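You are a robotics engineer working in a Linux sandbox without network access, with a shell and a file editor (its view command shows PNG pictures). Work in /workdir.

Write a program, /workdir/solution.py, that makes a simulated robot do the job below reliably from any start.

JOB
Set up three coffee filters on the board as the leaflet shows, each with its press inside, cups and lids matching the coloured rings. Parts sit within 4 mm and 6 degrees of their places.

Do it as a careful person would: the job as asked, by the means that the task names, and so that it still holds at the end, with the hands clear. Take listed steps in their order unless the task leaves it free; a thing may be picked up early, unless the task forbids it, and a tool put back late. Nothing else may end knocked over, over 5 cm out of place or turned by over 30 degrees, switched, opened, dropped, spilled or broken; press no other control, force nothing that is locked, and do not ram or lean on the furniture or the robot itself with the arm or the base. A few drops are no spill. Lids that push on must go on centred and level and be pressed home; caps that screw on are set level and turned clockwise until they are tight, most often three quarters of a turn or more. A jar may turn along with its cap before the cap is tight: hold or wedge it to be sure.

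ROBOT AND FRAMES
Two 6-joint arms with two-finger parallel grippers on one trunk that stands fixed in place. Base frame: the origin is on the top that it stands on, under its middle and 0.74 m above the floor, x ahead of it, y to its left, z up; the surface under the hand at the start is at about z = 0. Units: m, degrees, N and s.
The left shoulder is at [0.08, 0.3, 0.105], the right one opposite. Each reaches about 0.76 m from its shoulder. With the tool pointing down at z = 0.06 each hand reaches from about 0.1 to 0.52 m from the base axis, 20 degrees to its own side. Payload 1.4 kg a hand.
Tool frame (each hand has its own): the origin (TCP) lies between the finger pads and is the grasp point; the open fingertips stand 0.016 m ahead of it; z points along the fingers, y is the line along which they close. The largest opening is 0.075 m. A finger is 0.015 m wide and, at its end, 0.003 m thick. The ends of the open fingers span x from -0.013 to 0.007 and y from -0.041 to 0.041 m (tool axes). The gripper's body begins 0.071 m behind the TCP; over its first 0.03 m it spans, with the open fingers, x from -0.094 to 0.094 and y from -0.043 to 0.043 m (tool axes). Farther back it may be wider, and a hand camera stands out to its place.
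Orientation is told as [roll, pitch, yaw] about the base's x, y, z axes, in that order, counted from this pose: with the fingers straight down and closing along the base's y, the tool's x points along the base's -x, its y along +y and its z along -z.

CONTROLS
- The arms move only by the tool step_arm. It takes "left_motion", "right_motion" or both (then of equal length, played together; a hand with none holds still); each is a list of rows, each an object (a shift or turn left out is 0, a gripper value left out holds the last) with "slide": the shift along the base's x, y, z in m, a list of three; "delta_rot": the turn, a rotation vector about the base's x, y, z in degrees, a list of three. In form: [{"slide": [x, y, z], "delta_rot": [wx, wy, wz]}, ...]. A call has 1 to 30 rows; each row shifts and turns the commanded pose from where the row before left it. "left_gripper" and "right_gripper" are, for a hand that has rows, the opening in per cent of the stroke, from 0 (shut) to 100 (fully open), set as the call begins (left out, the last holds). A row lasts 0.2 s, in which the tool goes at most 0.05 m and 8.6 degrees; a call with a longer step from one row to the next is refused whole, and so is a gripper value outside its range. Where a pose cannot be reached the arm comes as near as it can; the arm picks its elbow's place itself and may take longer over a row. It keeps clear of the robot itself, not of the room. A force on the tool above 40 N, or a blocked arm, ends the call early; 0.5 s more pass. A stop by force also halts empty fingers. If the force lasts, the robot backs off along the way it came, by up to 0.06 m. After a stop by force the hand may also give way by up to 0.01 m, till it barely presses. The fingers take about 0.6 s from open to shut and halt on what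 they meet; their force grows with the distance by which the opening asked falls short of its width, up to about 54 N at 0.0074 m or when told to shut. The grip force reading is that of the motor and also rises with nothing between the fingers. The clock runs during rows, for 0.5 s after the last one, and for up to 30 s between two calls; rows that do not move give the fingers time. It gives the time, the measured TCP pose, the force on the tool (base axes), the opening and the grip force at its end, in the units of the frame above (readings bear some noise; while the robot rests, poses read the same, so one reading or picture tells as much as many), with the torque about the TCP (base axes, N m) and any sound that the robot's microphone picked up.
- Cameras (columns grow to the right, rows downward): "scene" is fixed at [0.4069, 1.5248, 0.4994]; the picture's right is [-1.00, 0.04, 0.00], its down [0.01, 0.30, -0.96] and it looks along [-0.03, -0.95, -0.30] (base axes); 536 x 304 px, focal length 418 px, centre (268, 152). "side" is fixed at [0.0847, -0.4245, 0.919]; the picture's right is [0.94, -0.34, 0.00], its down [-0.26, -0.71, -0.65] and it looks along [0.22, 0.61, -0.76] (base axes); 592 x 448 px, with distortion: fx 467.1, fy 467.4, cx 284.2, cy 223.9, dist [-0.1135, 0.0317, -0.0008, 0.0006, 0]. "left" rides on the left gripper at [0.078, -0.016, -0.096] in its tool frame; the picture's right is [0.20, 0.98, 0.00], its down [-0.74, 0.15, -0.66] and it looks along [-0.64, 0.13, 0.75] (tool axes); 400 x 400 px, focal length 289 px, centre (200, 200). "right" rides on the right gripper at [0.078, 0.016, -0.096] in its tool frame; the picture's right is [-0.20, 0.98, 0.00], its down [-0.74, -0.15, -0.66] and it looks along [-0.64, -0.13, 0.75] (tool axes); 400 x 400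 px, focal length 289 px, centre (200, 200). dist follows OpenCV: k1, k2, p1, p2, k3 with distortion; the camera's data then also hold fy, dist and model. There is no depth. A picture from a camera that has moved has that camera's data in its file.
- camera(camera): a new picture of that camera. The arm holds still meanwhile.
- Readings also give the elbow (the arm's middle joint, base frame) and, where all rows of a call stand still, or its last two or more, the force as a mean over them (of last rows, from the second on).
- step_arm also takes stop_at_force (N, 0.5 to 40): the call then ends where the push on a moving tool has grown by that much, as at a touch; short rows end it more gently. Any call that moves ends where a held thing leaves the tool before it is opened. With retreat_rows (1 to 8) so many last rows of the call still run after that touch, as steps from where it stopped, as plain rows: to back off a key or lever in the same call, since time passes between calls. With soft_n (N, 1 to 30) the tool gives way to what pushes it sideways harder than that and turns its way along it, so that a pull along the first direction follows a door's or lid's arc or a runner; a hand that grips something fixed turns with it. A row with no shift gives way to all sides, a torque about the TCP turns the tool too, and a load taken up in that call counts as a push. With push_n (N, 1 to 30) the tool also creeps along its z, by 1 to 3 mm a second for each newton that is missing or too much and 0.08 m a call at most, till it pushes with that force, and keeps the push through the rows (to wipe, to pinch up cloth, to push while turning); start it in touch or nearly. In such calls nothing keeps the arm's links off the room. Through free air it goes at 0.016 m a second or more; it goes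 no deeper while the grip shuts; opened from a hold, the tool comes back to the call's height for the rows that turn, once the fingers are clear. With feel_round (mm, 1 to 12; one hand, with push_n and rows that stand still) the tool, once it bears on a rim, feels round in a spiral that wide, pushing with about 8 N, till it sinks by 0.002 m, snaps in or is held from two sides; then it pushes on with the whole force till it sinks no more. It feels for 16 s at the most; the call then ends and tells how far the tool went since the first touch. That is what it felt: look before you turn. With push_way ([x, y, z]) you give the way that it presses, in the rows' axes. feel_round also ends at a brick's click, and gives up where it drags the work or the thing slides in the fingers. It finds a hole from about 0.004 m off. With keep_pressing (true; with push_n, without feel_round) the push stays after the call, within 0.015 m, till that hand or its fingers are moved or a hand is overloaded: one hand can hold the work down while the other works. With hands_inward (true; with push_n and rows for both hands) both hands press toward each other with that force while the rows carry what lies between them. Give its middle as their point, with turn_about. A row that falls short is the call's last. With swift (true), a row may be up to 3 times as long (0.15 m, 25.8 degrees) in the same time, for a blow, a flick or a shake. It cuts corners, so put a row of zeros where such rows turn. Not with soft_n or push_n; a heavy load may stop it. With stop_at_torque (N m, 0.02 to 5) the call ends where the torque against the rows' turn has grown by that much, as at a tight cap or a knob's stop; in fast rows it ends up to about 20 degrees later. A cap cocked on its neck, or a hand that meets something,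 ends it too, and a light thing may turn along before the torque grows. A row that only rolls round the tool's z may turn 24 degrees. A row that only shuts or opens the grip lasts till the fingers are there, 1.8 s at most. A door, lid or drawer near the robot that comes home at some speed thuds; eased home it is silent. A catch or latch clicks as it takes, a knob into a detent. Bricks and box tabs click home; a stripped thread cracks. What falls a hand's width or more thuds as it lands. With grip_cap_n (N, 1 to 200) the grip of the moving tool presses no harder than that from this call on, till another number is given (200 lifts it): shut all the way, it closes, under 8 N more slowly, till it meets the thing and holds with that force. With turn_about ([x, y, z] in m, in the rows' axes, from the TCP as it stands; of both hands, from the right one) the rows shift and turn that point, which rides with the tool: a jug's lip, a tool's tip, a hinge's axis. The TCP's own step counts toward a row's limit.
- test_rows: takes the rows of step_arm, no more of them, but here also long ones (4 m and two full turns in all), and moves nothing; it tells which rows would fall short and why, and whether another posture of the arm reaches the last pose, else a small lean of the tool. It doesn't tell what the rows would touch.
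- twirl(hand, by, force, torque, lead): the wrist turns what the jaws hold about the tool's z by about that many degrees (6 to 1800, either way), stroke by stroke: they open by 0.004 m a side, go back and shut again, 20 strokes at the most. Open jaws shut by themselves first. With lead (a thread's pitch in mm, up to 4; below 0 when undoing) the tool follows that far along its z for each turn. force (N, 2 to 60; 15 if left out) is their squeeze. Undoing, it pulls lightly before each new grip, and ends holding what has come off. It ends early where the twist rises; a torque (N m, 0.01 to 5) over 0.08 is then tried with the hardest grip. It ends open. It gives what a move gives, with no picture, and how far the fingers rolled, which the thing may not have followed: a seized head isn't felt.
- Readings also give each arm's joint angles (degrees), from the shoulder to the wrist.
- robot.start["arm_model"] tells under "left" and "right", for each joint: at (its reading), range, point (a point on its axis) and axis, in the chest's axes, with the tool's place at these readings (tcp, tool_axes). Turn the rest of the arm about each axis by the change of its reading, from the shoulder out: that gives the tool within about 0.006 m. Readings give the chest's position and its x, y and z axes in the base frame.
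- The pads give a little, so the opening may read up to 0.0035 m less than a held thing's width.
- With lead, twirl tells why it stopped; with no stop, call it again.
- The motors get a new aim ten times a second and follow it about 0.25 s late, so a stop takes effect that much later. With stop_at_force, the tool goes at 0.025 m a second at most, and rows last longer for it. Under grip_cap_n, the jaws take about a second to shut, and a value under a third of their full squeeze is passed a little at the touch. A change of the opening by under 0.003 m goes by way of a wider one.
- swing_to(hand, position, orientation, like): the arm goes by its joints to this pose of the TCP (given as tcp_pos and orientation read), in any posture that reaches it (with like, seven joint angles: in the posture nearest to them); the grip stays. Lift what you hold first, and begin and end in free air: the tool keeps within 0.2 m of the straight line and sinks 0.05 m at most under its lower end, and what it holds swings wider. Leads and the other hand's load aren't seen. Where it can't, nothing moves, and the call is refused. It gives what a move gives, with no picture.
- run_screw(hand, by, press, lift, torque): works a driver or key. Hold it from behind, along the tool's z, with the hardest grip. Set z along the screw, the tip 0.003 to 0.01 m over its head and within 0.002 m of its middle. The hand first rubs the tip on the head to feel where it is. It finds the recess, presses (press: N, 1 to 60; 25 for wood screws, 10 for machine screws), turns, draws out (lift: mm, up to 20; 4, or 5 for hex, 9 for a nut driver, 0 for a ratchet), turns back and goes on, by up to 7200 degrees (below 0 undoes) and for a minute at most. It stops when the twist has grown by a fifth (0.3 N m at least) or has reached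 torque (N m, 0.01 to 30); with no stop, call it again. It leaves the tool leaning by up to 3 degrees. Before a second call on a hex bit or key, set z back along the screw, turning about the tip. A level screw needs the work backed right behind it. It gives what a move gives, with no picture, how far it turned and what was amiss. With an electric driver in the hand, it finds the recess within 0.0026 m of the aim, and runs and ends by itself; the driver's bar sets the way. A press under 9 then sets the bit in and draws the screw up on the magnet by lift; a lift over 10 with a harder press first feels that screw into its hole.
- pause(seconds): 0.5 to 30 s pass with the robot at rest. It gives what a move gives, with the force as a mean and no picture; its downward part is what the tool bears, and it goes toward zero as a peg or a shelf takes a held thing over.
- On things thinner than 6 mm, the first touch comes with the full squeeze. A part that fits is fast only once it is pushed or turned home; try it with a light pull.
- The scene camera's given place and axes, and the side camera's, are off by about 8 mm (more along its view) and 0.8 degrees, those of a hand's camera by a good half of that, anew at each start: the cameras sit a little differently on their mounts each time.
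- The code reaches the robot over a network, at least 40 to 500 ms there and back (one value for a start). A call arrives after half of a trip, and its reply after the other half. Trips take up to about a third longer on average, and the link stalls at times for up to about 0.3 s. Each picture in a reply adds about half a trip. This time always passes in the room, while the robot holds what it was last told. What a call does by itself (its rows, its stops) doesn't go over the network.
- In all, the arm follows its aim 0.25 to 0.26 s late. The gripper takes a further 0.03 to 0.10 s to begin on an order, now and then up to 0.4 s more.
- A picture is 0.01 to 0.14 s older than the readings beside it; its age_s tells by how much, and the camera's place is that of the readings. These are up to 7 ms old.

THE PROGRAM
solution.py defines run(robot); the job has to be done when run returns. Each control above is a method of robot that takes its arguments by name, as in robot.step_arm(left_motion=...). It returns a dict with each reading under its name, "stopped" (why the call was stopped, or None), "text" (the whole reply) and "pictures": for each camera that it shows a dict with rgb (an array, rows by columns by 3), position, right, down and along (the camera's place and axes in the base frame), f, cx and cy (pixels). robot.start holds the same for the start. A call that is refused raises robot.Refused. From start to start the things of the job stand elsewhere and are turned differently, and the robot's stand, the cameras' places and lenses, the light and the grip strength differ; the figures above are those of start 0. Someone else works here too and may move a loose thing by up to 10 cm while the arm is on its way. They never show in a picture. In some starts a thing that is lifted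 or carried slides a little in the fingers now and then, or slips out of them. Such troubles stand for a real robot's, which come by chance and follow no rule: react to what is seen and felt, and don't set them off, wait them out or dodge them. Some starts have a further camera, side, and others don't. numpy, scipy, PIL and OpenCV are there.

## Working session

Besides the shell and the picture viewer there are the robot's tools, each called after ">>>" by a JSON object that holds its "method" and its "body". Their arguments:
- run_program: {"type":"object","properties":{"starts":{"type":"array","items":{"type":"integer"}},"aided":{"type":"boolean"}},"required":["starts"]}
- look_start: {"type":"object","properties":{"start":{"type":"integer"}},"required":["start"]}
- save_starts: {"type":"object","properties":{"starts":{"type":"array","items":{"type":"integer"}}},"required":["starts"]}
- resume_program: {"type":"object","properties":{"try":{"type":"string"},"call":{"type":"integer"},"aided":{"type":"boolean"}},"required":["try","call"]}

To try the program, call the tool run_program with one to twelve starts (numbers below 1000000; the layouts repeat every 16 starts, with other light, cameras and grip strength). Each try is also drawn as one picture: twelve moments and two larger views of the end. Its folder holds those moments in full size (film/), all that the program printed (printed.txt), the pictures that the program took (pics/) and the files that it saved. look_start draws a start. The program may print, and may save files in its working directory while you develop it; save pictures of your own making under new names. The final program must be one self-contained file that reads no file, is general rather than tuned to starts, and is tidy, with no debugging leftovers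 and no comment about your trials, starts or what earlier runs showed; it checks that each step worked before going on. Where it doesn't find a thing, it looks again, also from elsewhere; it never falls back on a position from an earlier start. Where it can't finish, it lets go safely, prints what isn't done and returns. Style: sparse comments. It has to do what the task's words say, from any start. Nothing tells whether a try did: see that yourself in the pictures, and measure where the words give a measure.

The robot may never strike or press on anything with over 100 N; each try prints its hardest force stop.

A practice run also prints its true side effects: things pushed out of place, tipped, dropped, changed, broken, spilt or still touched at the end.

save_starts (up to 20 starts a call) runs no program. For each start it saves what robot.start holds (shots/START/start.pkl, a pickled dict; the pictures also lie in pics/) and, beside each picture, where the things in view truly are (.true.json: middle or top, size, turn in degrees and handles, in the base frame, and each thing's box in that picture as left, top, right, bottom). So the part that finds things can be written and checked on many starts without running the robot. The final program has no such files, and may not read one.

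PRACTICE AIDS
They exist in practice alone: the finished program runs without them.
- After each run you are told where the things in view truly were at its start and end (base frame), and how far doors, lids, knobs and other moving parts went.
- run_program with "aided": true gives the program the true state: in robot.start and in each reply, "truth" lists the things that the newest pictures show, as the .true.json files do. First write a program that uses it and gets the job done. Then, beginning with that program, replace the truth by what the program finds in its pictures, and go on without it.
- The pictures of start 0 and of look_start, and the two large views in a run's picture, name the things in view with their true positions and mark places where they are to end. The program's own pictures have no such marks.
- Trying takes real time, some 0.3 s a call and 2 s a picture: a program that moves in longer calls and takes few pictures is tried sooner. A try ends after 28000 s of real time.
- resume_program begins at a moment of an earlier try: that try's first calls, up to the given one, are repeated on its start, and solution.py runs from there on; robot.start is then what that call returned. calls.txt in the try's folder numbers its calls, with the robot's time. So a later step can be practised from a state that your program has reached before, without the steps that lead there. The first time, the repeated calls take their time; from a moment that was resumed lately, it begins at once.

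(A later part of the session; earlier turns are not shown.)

```bash
cd /workdir; cat src/f_plan.py src/f_q_hunt.py
```

```text
TILTS, TURNS = np.arange(-10, 65, 2) * DEG, np.arange(-100, 101, 5) * DEG


def hand_balls(width, lens):
    """Points with radii that cover the hand, in the tool frame."""
    balls = [(0.085, lens[1] + y, -0.107, 0.02) for y in (-0.009, 0.009)] + [(0.04, lens[1] / 2, -0.125, 0.02)]
    balls += [(-0.0445, 0, z, 0.045) for z in (-0.11, -0.15, -0.19)]
    for side in (-1, 1):
        for z in (0.015, 0, -0.015, -0.03, -0.046, -0.062):
            far, thick = (np.interp(-z, -FINGER[:, 0], FINGER[:, k]) for k in (1, 2))
            balls += [(x, side * (width + thick) / 2, z, thick / 2 * (z < 0)) for x in (FINGER_EDGE, far)]
        balls += [(x, side * y, -0.082, 0.018) for x in (-0.078, -0.045, -0.012) for y in (0.02, 0.055)]
    return np.array(balls)


def box_distance(X, middle, axes, half):
    d = abs((X - middle) @ axes) - half
    return norm(np.maximum(d, 0)) + np.minimum(d.max(-1), 0)


def rod_distance(X, a, b):
    along = np.clip(dot(X - a, b - a) / dot(b - a, b - a), 0, 1)[..., None]
    return norm(X - a - along * (b - a))


class Planner:
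    """Chooses postures and ways that keep clear of everything known."""

    def __init__(self, world, sight):
        self.world, self.sight, self.foot = world, sight, world.chain.foot
        self.random, self.barred, self.area = np.random.default_rng(0), np.zeros((0, 6)), None

    def columns(self, skip):
        """Obstacles as cylinders: pose, radius, bottom, top."""
        trunk, other = upright(np.zeros(3)), upright(self.foot * [1, -1, 1])
        columns = [(*trunk, 0.056, 0, 0.075), (*trunk, 0.024, 0, 0.12), (*upright(-0.03 * EX), 0.03, 0, 1), (*other, 0.09, 0, 0.5)]
        for thing in self.world.things:
            if thing.found and thing not in skip:
                columns += [(*self.world.pose(thing), *bulk) for bulk in thing.shape.bulk]
        return np.array(columns)

    def distance(self, X, skip):
        """How far points are from the obstacles, the board and the leaflet behind it."""
        c = self.columns(skip)
        foot, axis, (radius, bottom, top) = c[:, :3], c[:, 3:6], c[:, 6:].T
        along = X @ axis.T - dot(foot, axis)
        out = np.sqrt(abs(dot(X, X)[..., None] - 2 * X @ foot.T + dot(foot, foot) - along ** 2)) - radius
        over = np.maximum(along - top, bottom - along)
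        d = np.where((out > 0) & (over > 0), np.hypot(out, over), np.maximum(out, over)).min(-1)
        board = self.sight.board()
        if board:
            middle, axes = board
            d = np.minimum(d, box_distance(X, middle + 0.31 * axes[:, 1], axes, [0.36, 0.14, 0.28]))
            d = np.minimum(d, box_distance(X, middle, axes, BOARD))
        return d

    def clearance(self, q, width, skip=(), load=None):
        """The least gap round the hand and arm at each posture; load is points in the tool frame."""
        p, R, joints, _ = self.world.tool(q)
        balls = hand_balls(width, self.world.lens)
        if load is not None:
            balls = np.r_[balls, np.c_[load, 0 * load[:, 0]]]
        hand = p[:, None] + balls[:, :3] @ R.transpose(0, 2, 1)
        shoulder, elbow, knuckle = (joints[:, k, None] for k in (1, 2, 3))
        X = np.concatenate([hand, elbow + np.linspace(0, 1, 5)[:, None] * (knuckle - elbow)], 1)
        gap = np.minimum(self.distance(X, skip), X[..., 2]) - np.r_[balls[:, 3], [0.045] * 5]
        own = np.min([rod_distance(hand, shoulder, elbow) - 0.036, rod_distance(hand, self.foot, self.foot + 0.09 * UP) - 0.042,
                      box_distance(hand, self.foot, np.eye(3), [0.036, 0.1, 0.02])], 0) - balls[:, 3]
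        if load is not None:
            own = np.c_[own, self.mount_distance(hand[:, -len(load):])]
        return np.min([gap.min(1), own.min(1), np.maximum(self.leeway(q, width), 0.002)], 0)

    def mount_distance(self, X):
        """How far points are from the space over the arm's base plate, where a load would catch."""
        return box_distance(X, self.foot, np.eye(3), [0.03, 0.112, 0.06])

    def lift(self, part, foot, R):
        """The shift that takes a part out of its seat, off the table, or out from beside the base plate."""
        grasp, crowding = part.grasp, part.shape.radius + 0.008 - self.mount_distance(foot)
        if foot[2] > 0.015:
            return grasp.hover(part.base) * UP
        if crowding > -0.012:
            return 0.014 * UP + unit((foot - self.foot) * [1, 1, 0]) * max(crowding, 0)
        return 0.6 * grasp.away(R)

    def leeway(self, q, width):
        """How far the arm, as it reads its own posture, is from refusing to come nearer to the robot."""
        p, R, joints, _ = self.world.chain.forward(q)
        side = np.sign(self.world.lens[1])
        balls = np.array([(0.079, 0.02 * side, -0.115, 0.024), (0.06, 0.012 * side, -0.116, 0.022)] + [
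            (x, s * y, z, r) for s in (-1, 1) for x, y, z, r in
            ((-0.001, width / 2 - 0.006, 0.003, 0.02), (-0.013, width / 2 + 0.007, -0.058, 0.03), (-0.075, 0.045, -0.056, 0.022))])
        X, shoulder = p[:, None] + balls[:, :3] @ R.transpose(0, 2, 1), joints[:, 1, None]
        gap = np.min([box_distance(X, self.foot, np.eye(3), [0.028, 0.106, 0.053]), norm(X - shoulder) - 0.041,
                      rod_distance(X, shoulder, joints[:, 2, None]) - 0.038, box_distance(X, 0, np.eye(3), [0.03, 0.028, 0.076]),
                      rod_distance(X, 0.034 * EX, UP - 0.335 * EX) - 0.019], 0) - balls[:, 3]
        return np.minimum(gap.min(1) + 0.002, 0.12 * norm(q[:, None] - self.barred).min(1, initial=9) - 0.006)

    def bar(self, postures):
        """Keeps later plans away from postures that the arm would not or could not take."""
        self.barred = np.vstack([self.barred, postures])

    def cost(self, poses, R, width, skip):
        """The price of passing through tool places with the axes R; infinite where it can't."""
        q, room = self.world.joints(np.array(poses), R)
        room = room.min(0)
        gap = np.full(room.shape, -1.0)
        able = room > 1.5 * DEG
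        if able.any():
            gap[able] = np.min([self.clearance(each[able], width, skip) for each in q], 0)
        cost = (np.maximum(0.022 - gap, 0) / 0.007) ** 2 + (np.maximum(7 * DEG - room, 0) / (3 * DEG)) ** 2
        return np.where(gap > 0.003, cost, np.inf)

    def headings(self, place, turns=TURNS):
        return heading(place - self.foot) + turns

    def grips(self, pose):
        """The tool's axes for holding a part, by tilt from the part's axis and turn round it."""
        return swing(UP, pose[3:]) @ tool_axes(self.headings(pose[:3]), TILTS[:, None])

    def pick_costs(self, part, pose):
        grasp, R = part.grasp, self.grips(pose)
        p = grasp.tcp(pose, R)
        poses = [p, p + self.lift(part, pose[:3], R), p + grasp.away(R)]
        return self.cost(poses, R, grasp.opening, [part, part.base] if part.base else [part]) + (TURNS / (45 * DEG)) ** 2

    def place_costs(self, part, base, R, p):
        """Costs of setting a part down from the tool poses R, p."""
        grasp = part.grasp
        poses = [p, p + grasp.hover(base) * UP, p + grasp.away(R)]
        return self.cost(poses, R, grasp.release, [part, base] if base and part.kind == 'press' else [part])

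    def upright_costs(self, part, base, foot):
        R = self.grips(upright(foot))
        return self.place_costs(part, base, R, part.grasp.tcp(upright(foot), R)) + (TURNS / (45 * DEG)) ** 2

    def seat(self, part, base):
        """Where a part's foot belongs: on its base, and as near the ring's middle as that allows."""
        below = self.world.place(base)
        inward = np.clip((self.world.place(base.root()) - below) * [0.5, 0.5, 0], -0.7 * MM, 0.7 * MM)
        return below + inward + part.grasp.seat * UP

    def transfer(self, part, base):
        """The tool's axes for taking a part, and a spot on the table if it must be taken anew."""
        if part.toppled():
            return self.righting(part), None
        pose, (least, most) = self.world.pose(part), part.grasp.tilts
        pick = self.pick_costs(part, pose)
        final = self.upright_costs(part, base, self.seat(part, base)).min(1) + ((TILTS / DEG - 22) / 10) ** 2
        final[(TILTS < least) | (TILTS > most)] = np.inf
        total, spot = pick.min(1) + final, None
        if total.min() > 12:
            best = total.min()
            for place in self.free_spots(part):
                onward = (self.pick_costs(part, upright(place)).min(1) + final).min()
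                if onward < 10:
                    costs = pick.min(1) + self.upright_costs(part, None, place).min(1) + onward + 8 + TILTS
                    if costs.min() < best:
                        best, total, spot = costs.min(), costs, place
        if not np.isfinite(total.min()):
            return None, None
        k = np.argmin(total)
        return self.grips(pose)[k, np.argmin(pick[k])], spot

    def righting(self, part):
        """The tool's axes for taking a toppled part across its width, leaning toward its top."""
        pose, grasp = self.world.pose(part), part.grasp
        R = tool_axes(heading(pose[3:]) + np.array([[0], [np.pi]]), np.linspace(*grasp.tilts, 27)).reshape(-1, 3, 3)
        p = grasp.tcp(pose, R)
        costs = self.cost([p, p + grasp.away(R)], R, grasp.opening, [part]) + np.arccos(-R[:, :, 2] @ pose[3:]) / (3 * DEG)
        return R[np.argmin(costs)] if np.isfinite(costs.min()) else None

    def free_spots(self, part):
        """Roomy places on the table among the parts, near the given one and easy to reach."""
        foot = self.world.place(part) * [1, 1, 0]
        grid = corners([np.arange(0, 0.7, 0.02), np.arange(-0.6, 0.6, 0.02), [0.0]])
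        grid = grid[(grid[:, :2] @ self.area[:, :2].T + self.area[:, 2]).max(1) < 0.03]
        room = np.minimum(self.distance(grid + 0.005 * UP, [part]), norm(grid - self.foot) - 0.15)
        score = np.minimum(room, 0.11) - 0.1 * norm(grid - foot) - 0.5 * np.maximum(abs(norm(grid - self.foot) - 0.39) - 0.1, 0)
        spots = []
        for i in np.argsort(-score):
            if room[i] > 0.06 and len(spots) < 6 and all(norm(grid[i] - s) > 0.06 for s in spots):
                spots.append(grid[i])
        return spots

    def stretch_costs(self, a, b, width, skip, load, up, doubts):
        """The price of going straight by the joints from each a to each b."""
        s = np.linspace(0, 1, 14)[:, None, None]
        q = a + s * (b - a)
        gap = self.clearance(q.reshape(-1, 6), width, skip, load).reshape(q.shape[:2])
        p, R = self.world.chain.forward(q)[:2]
        length = norm(np.diff(p, axis=0)).sum(0) + 0.08 * norm(b - a)
        risk = (np.maximum(0.035 - gap, 0) / 0.008) ** 2
        for thing in doubts:
            place = self.world.place(thing)
            low = np.maximum(thing.shape.height + 0.05 - p[..., 2], 0) * (norm((p - place)[..., :2]) < 0.18)
            risk += (low / 0.008) ** 2
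        if load is not None:
            risk += 5 * np.interp(box_distance(p * [1, 1, 0], *self.sight.board(), BOARD), [0.02, 0.05], [1, 0])
        cost = length * (1 + risk.mean(0))
        free = gap[1:-1].min(0) > np.minimum(0.004 + 0.025 * length, np.minimum(gap[0], gap[-1]) - 0.001)
        if up is not None:
            leans = lean(R @ up)
            free &= leans.max(0) < leans[[0, -1]].max(0, initial=6 * DEG) + 3 * DEG
        return np.where(free, cost, np.inf), length

    def route(self, start, goal, width, skip, load, up, doubts):
        """Postures from start to goal. The load's axis up stays upright; doubts may have been moved."""
        args = width, skip, load, up, doubts
        (direct,), (length,) = self.stretch_costs(start[None], goal[None], *args)
        if direct < 1.6 * length + 0.1:
            return [goal]
        best, way = direct, [goal]
        for scatter in (0.02, 0.06, 0.12):
            first, last = (self.vias(q, up, scatter, width, skip, load) for q in (start, goal))
            out = self.stretch_costs(np.broadcast_to(start, first.shape), first, *args)[0]
            home = self.stretch_costs(last, np.broadcast_to(goal, last.shape), *args)[0]
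            i, j = np.nonzero(np.isfinite(out[:, None] + home))
            some = self.random.permutation(len(i))[:150]
            if len(some):
                i, j = i[some], j[some]
                costs = out[i] + self.stretch_costs(first[i], last[j], *args)[0] + home[j]
                k = np.argmin(costs)
                if costs[k] < best:
                    best, way = costs[k], [first[i[k]], last[j[k]], goal]
            if best < 3 * length + 0.6:
                break
        return way if np.isfinite(best) else None

    def vias(self, q, up, scatter, width, skip, load):
        """The posture itself and some in free air above and round it."""
        p, R = self.world.tool(q)[:2]
        n = 200
        shift = self.random.normal(0, scatter, (n, 3)) * [1, 1, 0]
        shift[:, 2] = self.random.uniform(min(p[2], 0.15), max(0.29, p[2] + 0.03), n) - p[2]
        turn = rot(self.random.normal(0, 5 * scatter, (n, 1)) * UP) @ R
        if up is None:
            turn = turn @ rot(self.random.normal(0, 0.1 + scatter, (n, 1)) * EY)
        vias, room = self.world.joints(p + shift, turn)
        vias = vias[room > 2 * DEG][:40]
        return np.r_[q[None], vias[self.clearance(vias, width, skip, load) > 0.015][:18]] if len(vias) else q[None]


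class Lookout:
    """Chooses views from above that show the most of where wanted things may be."""
    GRID = corners([np.arange(-0.05, 0.86, 0.025), np.arange(-0.8, 0.81, 0.025), [0.0]])

    def __init__(self, planner):
        self.world, self.sight, self.planner = planner.world, planner.sight, planner
        free = np.pad(~self.sight.hand_mask(hand_hulls(0)), 1)
        self.room = cv2.distanceTransform(np.uint8(free), cv2.DIST_L2, 3)
        self.unseen = np.ones(len(self.GRID))

    def chance(self, q, X):
        """How likely a part at each point X is to be made out from each posture."""
        p, R = self.world.tool(q)[:2]
        (lens, lens_axes), pic = self.world.mount(), self.sight.pic
        rays = X + 0.03 * UP - (p + R @ lens)[:, None]
        Y = rays @ R @ lens_axes
        depth = np.maximum(Y[..., 2], 0.01)
        u, v = np.clip(Y[..., :2] / depth[..., None] * pic.f + pic.centre + 1, 0, pic.size + 1).astype(int).transpose(2, 0, 1)
        whole = self.room[v, u] * depth / pic.f > 0.055
        return whole * np.interp(norm(rays), [0.35, 0.7], [0.8, 0.2]) * np.interp(lean(-unit(rays)), [0.3, 1], [1, 0.4])

    def looked(self, q):
        self.unseen *= 1 - self.chance(q[None], self.GRID)[0]

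    def best(self, q, wanted, places):
        """The next posture from which to look for wanted things, and at places."""
        world, random, n = self.world, self.planner.random, 400
        board, odds = self.sight.board(), 0
        wide = np.exp(-0.5 * (norm(self.GRID - (board[0] if board else world.chain.foot + 0.3 * EX)) / 0.3) ** 2)
        for thing in wanted:
            near = np.exp(-0.5 * (norm((self.GRID - world.place(thing))[:, :2]) / (0.06 + 0.004 * thing.misses)) ** 2) * thing.found
            each = (near + 0.005 * wide) * self.unseen * self.sight.workspace(self.GRID)
            odds = odds + each / each.sum()
        X = np.array(places + list(self.GRID if wanted else []))
        odds = np.r_[np.ones(len(places)), odds if wanted else []]

        turn, shoulder, height, side, roll = random.uniform([-100, -35, 58, 28, 90], [75, 25, 95, 52, 116], (n, 5)).T
        flip = random.choice([-1, 1], n)
        views = np.c_[turn, shoulder, height - shoulder, np.full(n, 84), 90 - flip * side, flip * roll] * DEG
        views = views[(self.planner.clearance(views, 0) > 0.04) & (world.tool(views)[0][:, 2] > 0.24)]
        return views[np.argmax(self.chance(views, X) @ odds * np.exp(-0.08 * norm(views - q)))]



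def tumbles(pic, shape, places, blocked):
    """Poses, leaning or lying, in which the picture shows a shape resting near one of the places."""
    field, found = pic.coarse * ~blocked[..., None], []
    far, half = np.mean(norm(places - pic.eye)), shape.height / 2
    outlines = [shape.outline(far * np.sin(a), half + far * np.cos(a), pic.f / far) for a in np.arange(2, 180, 4) * DEG]
    outlines = np.array([rows[np.linspace(0, len(rows) - 1, 48).astype(int), :6] for rows in outlines])
    axes = np.array([rot(turn * UP) @ rot(tilt * DEG * EY) @ UP for tilt in (*range(0, 75, 12), shape.lying, 179)
                     for turn in np.linspace(0, 2 * np.pi, int(36 * np.sin(tilt * DEG)) + 1, endpoint=False)])
    shifts = corners([np.arange(-0.025, 0.026, 0.0025)] * 2 + [[0.0]])
    for place in places:
        ray = place + half * UP - pic.eye
        feet = pic.eye + np.outer(place[2] + shape.under(lean(axes)) - pic.eye[2], ray / ray[2]) - half * axes
        across = unit(cross(axes, -ray))
        R = np.stack([cross(across, axes), across, axes], 1)
        rows = outlines[(np.arccos(-0.999 * axes @ unit(ray)) / (4 * DEG)).astype(int)]
        uv, normal, _ = pic.geometry((feet[:, None] + rows[..., :3] @ R).reshape(-1, 3), (rows[..., 3:] @ R).reshape(-1, 3))
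        moves = pic.project(feet[0] + shifts)[0] - pic.project(feet[0])[0]
        score = pic.agreement(np.float32(uv) + np.float32(moves[:, None]), np.float32(normal), field)
        score = score.reshape(len(moves), -1, 48).mean(2)
        for k in np.argsort(-score.max(0))[:3]:
            found.append((score[:, k].max(), np.r_[feet[k] + shifts[np.argmax(score[:, k])], axes[k]]))
    return [pose for _, pose in sorted(found, key=lambda f: -f[0])[:16]]


def wears(pic, thing, uv):
    """Whether what lies just inside an outline has the colour of the thing."""
    hue, saturation, value = pic.colours(0.85 * uv + 0.15 * uv.mean(0))
    if thing.colour:
        return np.mean((np.searchsorted(HUES, hue) == COLOURS.index(thing.colour)) & (saturation > 0.4)) > 0.4
    return thing.kind == 'glass' or np.mean((saturation < 0.3) & (value > 0.4)) > 0.5


class Hunt:
    """The search for a lost part that may have dropped into a seat, or lean or lie on anything."""

    def __init__(self, planner, thing):
        self.planner, self.sight, self.world, self.thing = planner, planner.sight, planner.world, thing
        self.views, self.lead = [], None
        self.bases = [t for t in self.world.of_kind(BASES[thing.kind])
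                      if t.root().kind == 'ring' and not self.world.stacked(t.root(), thing.kind)]

    def explained(self):
        """A mask of the hand and of the edges of the known things."""
        sight = self.sight
        mask = np.uint8(sight.hand_mask(sight.hulls))
        for thing in self.world.things:
            if thing.found and thing is not self.thing:
                for uv in Outline(sight.pic, thing.shape, self.world.pose(thing), sight.hider(thing)).uv.round():
                    cv2.circle(mask, uv.astype(int).tolist(), 2, 1, -1)
        return mask > 0

    def landings(self):
        """Places in view on the table, the board and the stacks, round where the part was lost."""
        world, (middle, axes), lost = self.world, self.sight.board(), self.world.place(self.thing)
        table = lost * [1, 1, 0] + corners([np.arange(-0.35, 0.36, 0.05)] * 2 + [[0.0]])
        board = table[(abs((table - middle) @ axes) < BOARD + 0.02).all(1)] + BOARD[2] * UP
        places = np.vstack([table, board, *(world.place(t) + t.shape.height * UP for t in world.things if t.base)])
        near = norm((places - lost)[:, :2]) < 0.1 + 0.01 * self.thing.misses
        return places[near & self.sight.pic.inside(places, 10) & self.sight.workspace(places)]

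    def possible(self, pose):
        """Whether the part would be neither in the table nor in anything else."""
        shape = self.thing.shape
        core = pose[:3] + np.outer([0.25, 0.5, 0.75], shape.height * pose[3:])
        gap = self.planner.distance(core, [self.thing, *self.bases] if self.thing.kind == 'press' else [self.thing])
        return gap.min() > -4 * MM and core[1, 2] - shape.under(lean(pose[3:]))[0] > -12 * MM

    def judge(self, pose, spread):
        """How well all views agree on the part near a pose, how many show it, and the pose refined."""
        thing, qualities = self.thing, []
        for pic, hidden in self.views[::-1]:
            fit = Fit(pic, thing.shape, pose, spread + doubt(1.2, 1, 1), hidden)
            if fit.share > 0.55:
                qualities.append(fit.quality if fit.support > 20 and wears(pic, thing, fit.uv) else 0)
                if max(qualities) < 0.45 or len(qualities) == 5:
                    break
                if qualities[-1] > 0.45:
                    H, S = fit.rows, spread
                    gain = S @ H.T @ np.linalg.inv(H @ (S + doubt(1, 1, 0.5)) @ H.T + np.eye(len(H)))
                    pose, spread = pose + gain @ (fit.values + H @ (fit.pose - pose)), S - gain @ H @ S
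        pose = np.r_[pose[:3], axis_of(pose)]
        return np.mean(qualities) if qualities and self.possible(pose) else 0, len(qualities), pose

    def look(self):
        """Tries poses from the newest picture, and takes one over once three views have shown it."""
        world, thing, pic = self.world, self.thing, self.sight.pic
        self.views.append((pic, self.sight.hider(thing)))
        places = self.landings()
        guesses = [(upright(world.place(t) + GRASPS[thing.kind].seat * UP), doubt(2, 1.5, 2)) for t in self.bases]
        if self.lead is not None:
            guesses.append((self.lead, doubt(4, 4, 4)))
        if len(places):
            guesses += [(pose, vague(pose[:3], pic.eye, 0.02, 4)) for pose in tumbles(pic, thing.shape, places, self.explained())]
        self.log = [self.judge(*guess) for guess in guesses]
        quality, count, pose = max(self.log, key=lambda j: j[0] + 0.02 * j[1], default=(0, 0, None))
        self.lead = pose if quality > (0.7 if thing.kind == 'glass' else 0.76) else None
        if self.lead is not None and count >= 3:
            world.put(thing, pose, doubt(2, 2, 2))
            thing.hits, thing.fallen = 2, True
            thing.base = next((t for t in self.bases if norm((world.place(t) - pose[:3])[:2]) < 0.012
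                               and thing.colour in (None, t.root().colour)), None)
```

```bash
cd /workdir; cat src/g_arm.py; sed -n 1,200p src/h_job.py
```

```text
class Setback(Exception):
    """A step didn't work; the part in question is tried again from the beginning."""


class Arm:
    """Moves one arm. A joint only turns once its aim leads it by more than its friction band."""
    BAND = np.array([[-0.3, -0.45, -0.5, -0.55, -0.35, -0.35], [0.25, 0.35, 0.35, 0.3, 0.2, 0.25]]) * DEG

    def __init__(self, robot, hand):
        self.robot, self.hand = robot, hand
        self.chain = Chain(robot.start, hand)
        self.aim_pose = read_pose(robot.start, hand)
        self.aim = self.q = self.chain.inverse(*self.aim_pose)[0]
        self.way = np.zeros(6)
        self.usual, self.band, self.centred = self.BAND.copy(), self.BAND.copy(), np.zeros(6, bool)
        self.stopped, self.adrift = None, True
        self.width = robot.start[hand + '_gripper_width']

    def rows(self, postures):
        rows, (p, R) = [], self.aim_pose
        for next_p, next_R in zip(*self.chain.forward(np.array(postures))[:2]):
            rows.append({'slide': (next_p - p).tolist(), 'delta_rot': (rotvec(next_R @ R.T) / DEG).tolist()})
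            p, R = next_p, next_R
        return rows

    def refuses(self, postures):
        """The numbers of the postures that the arm would fall short of."""
        try:
            reply = self.robot.test_rows(**{self.hand + '_motion': self.rows(postures)})
        except self.robot.Refused:
            return [len(postures) // 2]
        short = re.search(r'fall short: row ([\d, ]+)', reply['text'])
        return [int(n) - 1 for n in re.findall(r'\d+', short[1])] if short else []

    def play(self, postures, width=None, **options):
        """Runs one row for each posture; tells whether all of them ran."""
        if width is not None:
            options[self.hand + '_gripper'] = float(np.clip(100 * width / STROKE, 0, 100))
        postures = [*np.linspace(self.aim, postures[0], int(norm(postures[0] - self.aim) / (4 * DEG)) + 2)[1:-1], *postures]
        for i in range(0, len(postures), 30):
            part = postures[i:i + 30]
            try:
                reply = self.robot.step_arm(**{self.hand + '_motion': self.rows(part)}, **options)
            except self.robot.Refused as refusal:
                self.stopped = str(refusal)
                return False
            self.read(reply)
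            short = reply['stopped'] or 'out of reach' in reply['text']
            self.aim = self.q + self.band.mean(0) if short else part[-1]
            self.aim_pose = self.chain.forward(self.aim)[:2]
            if short or self.adrift:
                self.anchor(reply)
            if short:
                self.centred, self.stopped = np.zeros(6, bool), reply['stopped']
                return False
        return True

    def read(self, reply):
        before, self.q = self.q, self.chain.inverse(*read_pose(reply, self.hand))[0]
        self.width = reply[self.hand + '_gripper_width']
        self.way = np.clip(self.way + (self.q - before) / (0.12 * DEG), -1, 1)

    def anchor(self, reply):
        """A call that ends early leaves the commanded pose unknown; this sets it outright."""
        p, R = self.aim_pose
        angles = Rotation.from_matrix(R @ TOOL_DOWN).as_euler('xyz', degrees=True)
        try:
            self.read(self.robot.swing_to(hand=self.hand, position=p.tolist(), orientation=angles.tolist(),
                                          like=list(reply[self.hand + '_joint angles'])))
            self.adrift = False
        except self.robot.Refused:
            self.adrift = True

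    def paced(self, way, pace, rows=None):
        """A posture for each row along the way, starting and ending gently."""
        nodes = np.array([self.q, *way])
        s = np.linspace(0, len(way), 20 * len(way) + 1)
        q = np.stack([np.interp(s, np.arange(len(nodes)), column) for column in nodes.T], 1)
        p, R = self.chain.forward(q)[:2]
        turn = norm(rotvec(R[1:] @ R[:-1].transpose(0, 2, 1)))
        along = np.r_[0, np.cumsum(np.maximum(norm(np.diff(p, axis=0)), 0.28 * turn) + 1e-9)]
        n = min(int(np.ceil(along[-1] / pace)), (rows or 999) - 4)
        speed = np.minimum(3, np.minimum(np.arange(n + 4), np.arange(n + 4)[::-1]) + 1) if n > 1 else np.ones(1)
        return np.stack([np.interp(np.cumsum(speed) / speed.sum() * along[-1], along, column) for column in q.T], 1)

    def follow(self, way, pace=0.03, width=None, **options):
        """Goes through postures by the joints; tells whether it got to the end."""
        start = at = turned = self.q
        aims, direction, band = [], np.zeros(6), self.band
        rest = np.where(self.centred, np.clip(self.aim - start, *band), band.mean(0))
        for q in self.paced(way, pace):
            goes = abs(q - at) > 0.04 * DEG
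            turned = np.where(goes & (np.sign(q - at) != direction), at, turned)
            direction, at = np.where(goes, np.sign(q - at), direction), np.where(goes, q, at)
            aims.append(at + np.select([direction < 0, direction > 0], band, rest))
        aims = np.clip(aims, *(self.chain.limits + [0.3 * DEG, -0.3 * DEG]).T)
        if not self.play([*aims, aims[-1]], width, **options):
            return not self.stopped and norm(self.aim_pose[0] - self.chain.forward(way[-1])[0]) < 6 * MM
        side, far = direction == np.array([[-1], [1]]), abs(at - turned) > 1.5 * DEG
        lead = self.aim - self.q
        self.usual = within(self.usual + 0.15 * (side & far) * (within(lead, self.usual, DEG) - self.usual), self.BAND, 0.7 * DEG)
        change = (side * (lead - band)).sum(0) * np.where(abs(self.q - start) < 0.05 * DEG, 1, 0.7)
        # With the elbow nearly straight the lead is mostly noise.
        change[1:4] *= np.interp(self.q[2], [30 * DEG, 55 * DEG], [0.4, 1])
        self.band = within(band + np.where(side, change, change * np.where(far, 0.5, 0.2)), self.usual, 0.9 * DEG)
        self.way, self.centred = np.where(far, direction, self.way), direction == 0
        return True

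    def grip(self, width, rows=4, **options):
        return self.play([self.aim] * rows, width, **options)



SURVEY = np.array([[-70, -15, 80, 84, 50, 114], [-45, 5, 60, 84, 50, 114], [-20, -5, 68, 84, 50, 114],
                   [5, -15, 80, 84, 50, 114], [30, -5, 68, 84, 50, 114], [52, -25, 90, 84, 50, 114]]) * DEG
SQUEEZE = 25


class Worker:
    """One arm with what it knows of the table."""

    def __init__(self, robot, hand):
        self.robot, self.hand, self.arm = robot, hand, Arm(robot, hand)
        self.world = World(self.arm.chain, hand)
        self.sight = Sight(self.world)
        self.planner = Planner(self.world, self.sight)
        self.sight.take(robot.start['pictures'][hand], self.arm.q, self.arm.way, self.arm.width)

    def rise(self):
        self.arm.follow([np.r_[self.arm.q[0], np.array([-5, 85, 84, 90]) * DEG, self.arm.q[5]]])

    def park(self):
        self.arm.follow([np.array([-40, -20, 95, 84, 90, 0]) * DEG], width=STROKE)

    def look(self, discover=()):
        data = self.robot.camera(camera=self.hand)['pictures'][self.hand]
        self.sight.take(data, self.arm.q, self.arm.way, self.arm.width)
        if self.sight.held:
            self.sight.watch_grip()
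        self.sight.track()
        if discover:
            self.sight.discover(discover)
        return self.sight.seen

    def tool(self):
        return self.world.tool(self.arm.q, self.arm.way)[:2]

    def lose(self, place):
        """The held part has left the fingers over a place and must be found again."""
        part = self.sight.held
        self.sight.let_go(place * [1, 1, 0], None)
        part.misses, part.fallen = 2, True
        self.world.loosen(part, doubt(5, 1, 1))

    def check(self, done):
        held = self.sight.held
        if held and self.arm.width < held.grasp.width - 6 * MM:
            p, R = self.tool()
            self.lose(p + R @ self.sight.in_tool()[0])
            raise Setback(f'the {held} slipped out')
        if not done:
            self.planner.bar(self.arm.q)
            raise Setback('the arm was stopped')

    def travel(self, goal, width=None, beyond=(), target=None):
        """Goes to a posture by a free way, unless it or the postures beyond are out of reach."""
        held, load, up = self.sight.held, None, None
        if held:
            foot, up = self.sight.in_tool()
            a, radius = np.arange(8) * np.pi / 4, held.shape.bulk[0, 0]
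            load = foot + radius * np.c_[np.cos(a), np.sin(a), 0 * a] @ swing(UP, up).T
        doubts = [t for t in self.world.things if t is target or t.found and t.misses]
        for _ in range(4):
            way = self.planner.route(self.arm.q, goal, max(width or 0, self.arm.width), [held], load, up, doubts)
            if way is None:
                break
            postures = np.array([*self.arm.paced(way, 0.04, 24), *beyond])
            refused = self.arm.refuses(postures)
            if not refused:
                self.check(self.arm.follow(way, 0.022 if held else 0.035, width))
                return True
            self.planner.bar(postures[refused])
            if refused[-1] >= len(postures) - len(beyond) - 1:
                return False
        self.planner.bar(goal)
        return False

    def slide(self, p, R, pace=0.01):
        """Takes the tool along a straight line to its true pose p, R."""
        here, axes = self.tool()
        s = np.linspace(0, 1, int(norm(p - here) / 0.015) + 2)[1:, None]
        way, room = self.world.joints(here + s * (p - here), rot(s * rotvec(R @ axes.T)) @ axes, self.arm.way)
        self.check(room.min() > -1 * DEG and self.arm.follow(list(way), pace))

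    def levers(self, point):
        """A point of the tool, and how each joint moves it."""
        p, R, points, axes = self.world.tool(self.arm.q, self.arm.way)
        return p + R @ point, cross(axes, p + R @ point - points)

    def trim(self, point, goal, tolerance, tries=5):
        """Brings a point of the tool to goal by the first three joints; gives what is left."""
        for attempt in range(tries + 1):
            place, levers = self.levers(point)
            error, J = goal - place, levers[:3]
            if norm(error / tolerance) < 1 or attempt == tries:
                return error
            step = np.linalg.solve(J @ J.T + 1e-4 * np.eye(3), J @ error)
            step[abs(step) * norm(J) < 0.35 * min(tolerance)] = 0
            self.check(self.arm.follow([self.arm.q + np.r_[step, 0, 0, 0]], 0.005))

    def sink(self, point, level):
        """Lowers a point of the tool by the shoulder alone: the other joints' friction can't lead it astray."""
        for _ in range(2):
            place, levers = self.levers(point)
            if place[2] > level + 1 * MM:
                self.check(self.arm.follow([self.arm.q + np.eye(6)[1] * (level - place[2]) / levers[1, 2]], 0.004))

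    def finds_board(self, views):
        """Looks for the board from above, and tells whether it lies on this arm's side."""
        for goal in views:
            self.arm.follow([goal], 0.035, 0)
            self.look(SHAPES)
            rings = [self.world.place(t) for t in self.world.of_kind('ring') if t.found]
            if rings:
                return np.mean(rings, 0)[1] * self.arm.chain.foot[1] > 0
        return False

    def survey(self):
        """Finds all the things; if some stay missing, others may have been mistaken, so it begins anew."""
        for attempt in range(3):
            lookout = Lookout(self.planner)
            for thing in self.world.things if attempt else ():
                thing.found = False
            for goal in SURVEY if attempt else SURVEY[[1, 0, 3, 4, 5]]:
                self.arm.follow([goal], 0.035, 0)
                self.look(SHAPES)
                lookout.looked(self.arm.q)
            missing = self.search(lookout, 16)
            if not missing:
                self.planner.area = ConvexHull([self.world.place(t)[:2] for t in self.world.things]).equations
                return
        raise Setback('not to be found: ' + ', '.join(map(str, missing)))

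    def search(self, lookout, views):
        """Looks from ever new places till each loose thing has been seen twice; gives those still wanted."""
        world, hunts = self.world, {}
        for view in range(views + 1):
            wanted = [t for t in world.things if not t.base and (not t.found or t.misses > 1 or t.hits < 2)]
            if not wanted or view == views:
                return wanted
            self.note('search', *wanted)
            for thing in wanted:
                thing.misses += 1
            leads = {t: world.place(t) for t in wanted if t.found and t.hits == 1 and t.misses < 3}
            leads.update({t: hunts[t].lead[:3] for t in wanted if t in hunts and hunts[t].lead is not None})
            if self.travel(lookout.best(self.arm.q, [t for t in wanted if t not in leads], list(leads.values())), 0):
                self.look(SHAPES)
                lookout.looked(self.arm.q)
                for thing in wanted if self.planner.area is not None else ():
                    if thing.kind in GRASPS and thing.misses > (2 if thing.fallen else 8):
                        hunts.setdefault(thing, Hunt(self.planner, thing)).look()
                        self.note('hunt', thing, thing.hits, thing.misses, thing.base, [(round(q, 2), n, (p[:3] * 1000).round().tolist(), round(lean(p[3:]) / DEG)) for q, n, p in sorted(hunts[thing].log, key=lambda j: -j[0])[:1]])

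    def inspect(self, parts):
        """Looks at parts on the board from above; gives those that it could not make out."""
        lookout, parts = Lookout(self.planner), list(parts)
        for _ in range(3):
            if parts and self.travel(lookout.best(self.arm.q, [], [self.world.place(t) for t in parts]), 0):
                seen = self.look()
                parts = [t for t in parts if t not in seen]
        if parts: self.note('inspect unseen', *parts)
        return parts

    def posture(self, p, R):
        return self.world.joints(p, R)[0]

    def approach(self, part, base):
        """Brings the open hand before a part; gives its axes, and a spot if the part needs a second grip."""
        planned = self.world.pose(part)
        grasp = part.grasp = grasp_for(part.kind, planned[3:])
        for _ in range(30):
            R, spot = self.planner.transfer(part, base)
            if R is None:
                break
            p = grasp.tcp(planned, R)
            beyond = self.posture(np.array([p + grasp.away(R) / 2, p - 1.5 * MM * UP, p + self.planner.lift(part, planned[:3], R)]), R)
            if self.travel(self.posture(p + grasp.away(R), R), grasp.opening, beyond, part):
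                if part not in self.look():
                    part.misses += 2
                    raise Setback(f'the {part} is not where it was')
                if norm((self.world.pose(part) - planned) * np.repeat([1, 0.07], 3)) > 8 * MM:
                    raise Setback(f'the {part} has moved')
                return R, spot
        self.planner.barred = self.planner.barred[:0]
        raise Setback(f'the {part} is out of reach')

    def pick(self, part, R):
        grasp, world, base = part.grasp, self.world, part.base
        try:
            self.slide(grasp.tcp(world.pose(part), R), R)
            self.look()
            if part.misses:
                part.misses += 1
                raise Setback(f'the {part} is not between the fingers')
            error = self.trim(grasp.point, grasp.target(world.pose(part)), np.full(3, grasp.slack))
            self.note('grasp', part, error)
            if norm(error) > 3 * grasp.slack:
                raise Setback(f'the fingers did not get round the {part}')
            self.arm.grip(0, 6, grip_cap_n=SQUEEZE)
            if abs(self.arm.width - grasp.width) > 5 * MM:
                raise Setback(f'the {part} was not caught')
```

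```bash
cd /workdir; sed -n 201,430p src/h_job.py; cat dev/harness.py
```

```text
        except Setback:
            self.leave(part, grasp.release if base else grasp.opening)
            raise
        lift = self.planner.lift(part, world.place(part), R)
        self.sight.seize(part, self.arm.q, self.arm.way)
        self.look()
        self.slide(self.tool()[0] + lift, self.tool()[1])
        self.look()

    def carry_pose(self, foot, R, most=np.pi):
        """The tool pose near the axes R at which the held part stands upright at foot."""
        place, up = self.sight.bearing(most)
        axis = R @ up
        R = rot(unit(cross(axis, UP)) * lean(axis)[..., None]) @ R
        return foot - apply(R, place), R

    def carry(self, base, seat, most=np.pi):
        """Takes the held part to a place over its seat."""
        part, planner = self.sight.held, self.planner
        grasp, R = part.grasp, self.tool()[1]
        turns = planner.headings(seat) - heading(cross(R[:, 1], UP))
        poses, axes = self.carry_pose(seat, rot(turns[:, None] * UP) @ R, most)
        for _ in range(8):
            costs = planner.place_costs(part, base, axes, poses) + (TURNS / (45 * DEG)) ** 2
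            if not np.isfinite(costs.min()):
                break
            p, R = poses[np.argmin(costs)], axes[np.argmin(costs)]
            beyond = self.posture(np.array([p - 4 * MM * UP, p + grasp.away(R)]), R)
            if self.travel(self.posture(p + grasp.hover(base) * UP, R), None, beyond):
                return
        raise Setback(f'no posture to set the {part} down')

    def line_up(self, mouth):
        """Holds the part where the shoulder will swing it through mouth(), by pictures that show both."""
        part, rise = self.sight.held, 7 * MM
        for attempt in range(6):
            point, before = self.sight.in_tool()[0], self.arm.q
            lever, shoulder = self.levers(point)[1][1], self.world.tool(before)[3][1]
            goal, tip = mouth() + lever / lever[2] * rise, rot(shoulder * rise / lever[2])
            if not attempt or lean(self.world.axis(part) @ tip) > 2.5 * DEG:
                R = tip @ self.carry_pose(goal, self.tool()[1])[1]
                self.slide(goal - R @ point, R)
            if attempt:
                error = self.trim(point, goal, np.array([0.8, 0.8, 2]) * MM)
                self.note('hover', part, error, part in self.sight.seen)
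                if norm(error) > 7 * MM:
                    raise Setback(f'the {part} is held up')
            if self.arm.q is before:
                break
            self.look()

    def lower(self, seat, depth):
        """Sets the held part on its seat; tells whether it got there."""
        part, point = self.sight.held, self.sight.in_tool()[0]
        deep = depth > 9 * MM
        self.sink(point, seat()[2] + (depth - 4 * MM if deep else -0.5 * MM))
        self.note('sunk', part, self.levers(point)[0] - seat())
        if deep and norm((self.levers(point)[0] - seat())[:2]) < 2.5 * MM:
            for left in np.arange(depth - 14 * MM, 3 * MM, -12 * MM).tolist() + [1 * MM]:
                self.slide(*self.carry_pose(seat() + left * UP, self.tool()[1]), 0.005)
                self.note('deep', part, self.levers(point)[0] - seat())
            self.sink(point, seat()[2] - 0.5 * MM)
        self.look()
        error = self.world.place(part) - seat()
        self.note('down', part, error, part in self.sight.seen, round(lean(self.world.axis(part)) / DEG, 1))
        return norm(error[:2]) < 2.4 * MM and error[2] < 2.5 * MM

    def place(self, base, spot):
        part = self.sight.held
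        grasp, world = part.grasp, self.world

        def seat():
            return self.planner.seat(part, base) if base else spot

        for _ in range(5):
            self.carry(base, seat())
            self.look()
            if base and base.misses:
                base.misses += 2
                raise Setback(f'the {base} is not where it was')
            if part not in self.sight.seen or lean(world.axis(part)) > 7 * DEG:
                continue
            try:
                self.line_up(lambda: seat() + (grasp.depth(base) - 2 * MM) * UP)
                if self.lower(seat, grasp.depth(base)) or not base:
                    break
            except Setback as trouble:
                if not self.sight.held:
                    raise
                print(trouble)
            p, R = self.tool()
            self.slide(p + (seat()[2] + grasp.hover(base) - (p + R @ self.sight.in_tool()[0])[2]) * UP, R)
        else:
            raise Setback(f'the {part} does not go into its place')
        self.arm.grip(grasp.release)
        self.sight.let_go(np.r_[world.place(part)[:2], seat()[2]], base)
        self.leave(part, grasp.release)
        self.note('left', part, world.place(part) - seat(), part in self.sight.seen, round(lean(world.axis(part)) / DEG, 1))

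    def tip_up(self, spot):
        """Sets the held part down as nearly upright as the hand can turn it, and lets it settle."""
        part, most = self.sight.held, 42 * DEG
        self.carry(None, spot, most)
        self.look()
        self.slide(*self.carry_pose(spot + 1 * MM * UP, self.tool()[1], most), 0.005)
        self.arm.grip(STROKE)
        self.lose(spot)
        self.leave(part, STROKE)

    def leave(self, part, width):
        if self.arm.width < width - 2 * MM:
            self.arm.grip(width)
        p, R = self.tool()
        self.slide(p + part.grasp.away(R), R, 0.012)
        self.look()

    def put_aside(self):
        """Sets a held part down on a free spot, or failing that by feel where it is."""
        part = self.sight.held
        spots = self.planner.free_spots(part) if part else []
        for spot, exact in [(s, True) for s in spots[:3] if not part.toppled()] + [(s, False) for s in spots]:
            try:
                if self.sight.held:
                    self.place(None, spot) if exact else self.tip_up(spot)
            except Setback as trouble:
                print(trouble)
        if self.sight.held:
            p, R = self.tool()
            drop = (p + R @ self.sight.in_tool()[0])[2] * UP
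            self.arm.follow([self.posture(p - share * drop, R) for share in np.linspace(0.2, 1, 5)], 0.005, stop_at_force=12)
            self.arm.grip(STROKE)
            self.lose(p)
            self.leave(part, STROKE)

    def seated(self, part):
        if part is None or part.misses > 1 and part.kind != 'press':
            return False
        pose, below = self.world.pose(part), self.world.place(part.base)
        off = max(norm((pose[:3] - place)[:2]) for place in (below, self.world.place(part.root())))
        high = pose[2] - below[2] - GRASPS[part.kind].seat
        return off < 3.2 * MM and abs(high) < 3 * MM and lean(axis_of(pose)) < 4 * DEG

    def recover(self):
        """Frees the hand and finds whatever has gone missing."""
        self.put_aside()
        gone = self.inspect(t for t in self.world.things if t.base and t.misses > 1 and t.kind != 'press')
        if gone:
            self.search(Lookout(self.planner), 12)
        for thing in gone:
            if thing.misses > 1:
                thing.base, thing.fallen = None, True
        return self.search(Lookout(self.planner), 30)

    def set_up(self, kind, ring):
        world = self.world
        for _ in range(12):
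            if self.seated(world.stacked(ring, kind)):
                return
            try:
                missing = self.recover()
                base = world.stacked(ring, BASES[kind])
                if missing:
                    print('not to be found: ' + ', '.join(map(str, missing)))
                if base is None or missing:
                    break
                loose = [t for t in world.of_kind(kind) if not t.base and t.colour in (None, ring.colour)]
                part = world.stacked(ring, kind) or min(loose, key=lambda t: norm(world.place(t) - world.place(ring)))
                R, spot = self.approach(part, base)
                self.pick(part, R)
                if not part.toppled():
                    self.place(base if spot is None else None, spot)
            except Setback as trouble:
                print(trouble)
        if not self.seated(world.stacked(ring, kind)):
            raise Setback(f'gave up on the {kind} of the {ring}')

    def work(self):
        rings = self.world.of_kind('ring')
        self.survey()
        for kind in GRASPS:
            for ring in rings:
                self.set_up(kind, ring)
            for part in self.inspect(self.world.of_kind(kind)):
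                part.misses += 2
            for ring in rings:
                self.set_up(kind, ring)

    def withdraw(self):
        """Sets down whatever is held and takes the hand up, clear of everything."""
        self.put_aside()
        for goal in sorted(SURVEY, key=lambda q: norm(q - self.arm.q)):
            if self.tool()[0][2] > 0.23 or self.travel(goal):
                break

    def undone(self):
        return [f'{kind} on the {ring}' for kind in GRASPS for ring in self.world.of_kind('ring')
                if not self.seated(self.world.stacked(ring, kind))]


def nearest_worker(robot):
    """The arm on whose side the board lies; the other one is parked."""
    workers = [Worker(robot, hand) for hand in ('left', 'right')]
    for worker in workers:
        worker.rise()
    for views in (SURVEY[2:4], SURVEY):
        for worker, other in (workers, workers[::-1]):
            other.park()
            if worker.finds_board(views):
                return worker
    return None


def run(robot):
    worker = nearest_worker(robot)
    if worker is None:
        print('Not done: the board was not found.')
        return
    for stage in (worker.work, worker.withdraw):
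        try:
            stage()
        except Setback as trouble:
            print(trouble)
    undone = worker.undone()
    print('Not done: ' + ', '.join(undone) if undone else 'All three filters are set up.')

import pickle, time, traceback
class Log:
    def __init__(s,robot): s.r=robot;s.L=[('start',{},robot.start)];s.start=robot.start;s.Refused=robot.Refused;s.t=0
    def __getattr__(s,n):
        def f(**k):
            r=getattr(s.r,n)(**k);s.L.append((n,k,r));s.t=r.get('time_s',s.t)
            if n=='test_rows' and 'fall short' in r['text']: _say('REFUSED',r['text'][:130])
            if n=='step_arm' and (r['stopped'] or 'reach' in r['text']): _say('STOP',r['stopped'],[l for l in r['text'].split('\n') if 'reach' in l])
            return r
        return f
_lines=[];_snaps={};_rb=None;_print=print
def _say(*a):
    _lines.append('%d t%.0f '%(len(_rb.L)-1,_rb.t)+' '.join(str((x*1000).round(1).tolist()) if isinstance(x,np.ndarray) else str(x) for x in a))
def print(*a): _say('PRINT',*a);_print(len(_rb.L)-1,*a)
Worker.note=lambda self,*a:_say(*a)
_look=Worker.look
_bar=Planner.bar
def _state(w): return dict(x=w.world.x.copy(),P=w.world.P.astype(np.float64).copy(),wq=w.world.q,things=[(t.found,w.world.things.index(t.base) if t.base else None,t.hits,t.misses) for t in w.world.things],extra=[(t.fallen,t.kind!='ring' and t.toppled()) for t in w.world.things],held=w.world.things.index(w.sight.held) if w.sight.held else None,grip=w.sight.grip)
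def _look2(self,*a,**k):
    b=_state(self);r=_look(self,*a,**k);i=len(_rb.L)-1;e=_state(self);del e['P']
    _snaps[i]=dict(hand=self.hand,before=b,after=e,q=self.arm.q,way=self.arm.way,width=self.arm.width,discover=list(a[0]) if a else [],eye=self.sight.pic.eye,axes=self.sight.pic.axes,
        fits=[(str(t),f.quality,f.share,f.support,any(f is x for x in r.values()),f.pose) for t,f in self.sight.log],caller=[f.name for f in traceback.extract_stack()[-3:-1]])
    return r
Worker.look=_look2
_run=run
def run(robot):
    global _rb
    _rb=Log(robot);t0=time.time();c0=time.process_time()
    try: _run(_rb)
    except Exception: _say(traceback.format_exc());_print(traceback.format_exc()[-600:])
    _say('END wall %.0f cpu %.0f'%(time.time()-t0,time.process_time()-c0))
    _blob=pickle.dumps((_rb.L,_snaps));[open('log.%d'%(i//30000000),'wb').write(_blob[i:i+30000000]) for i in range(0,len(_blob),30000000)];open('notes.txt','w').write('\n'.join(_lines)+'\n')
```

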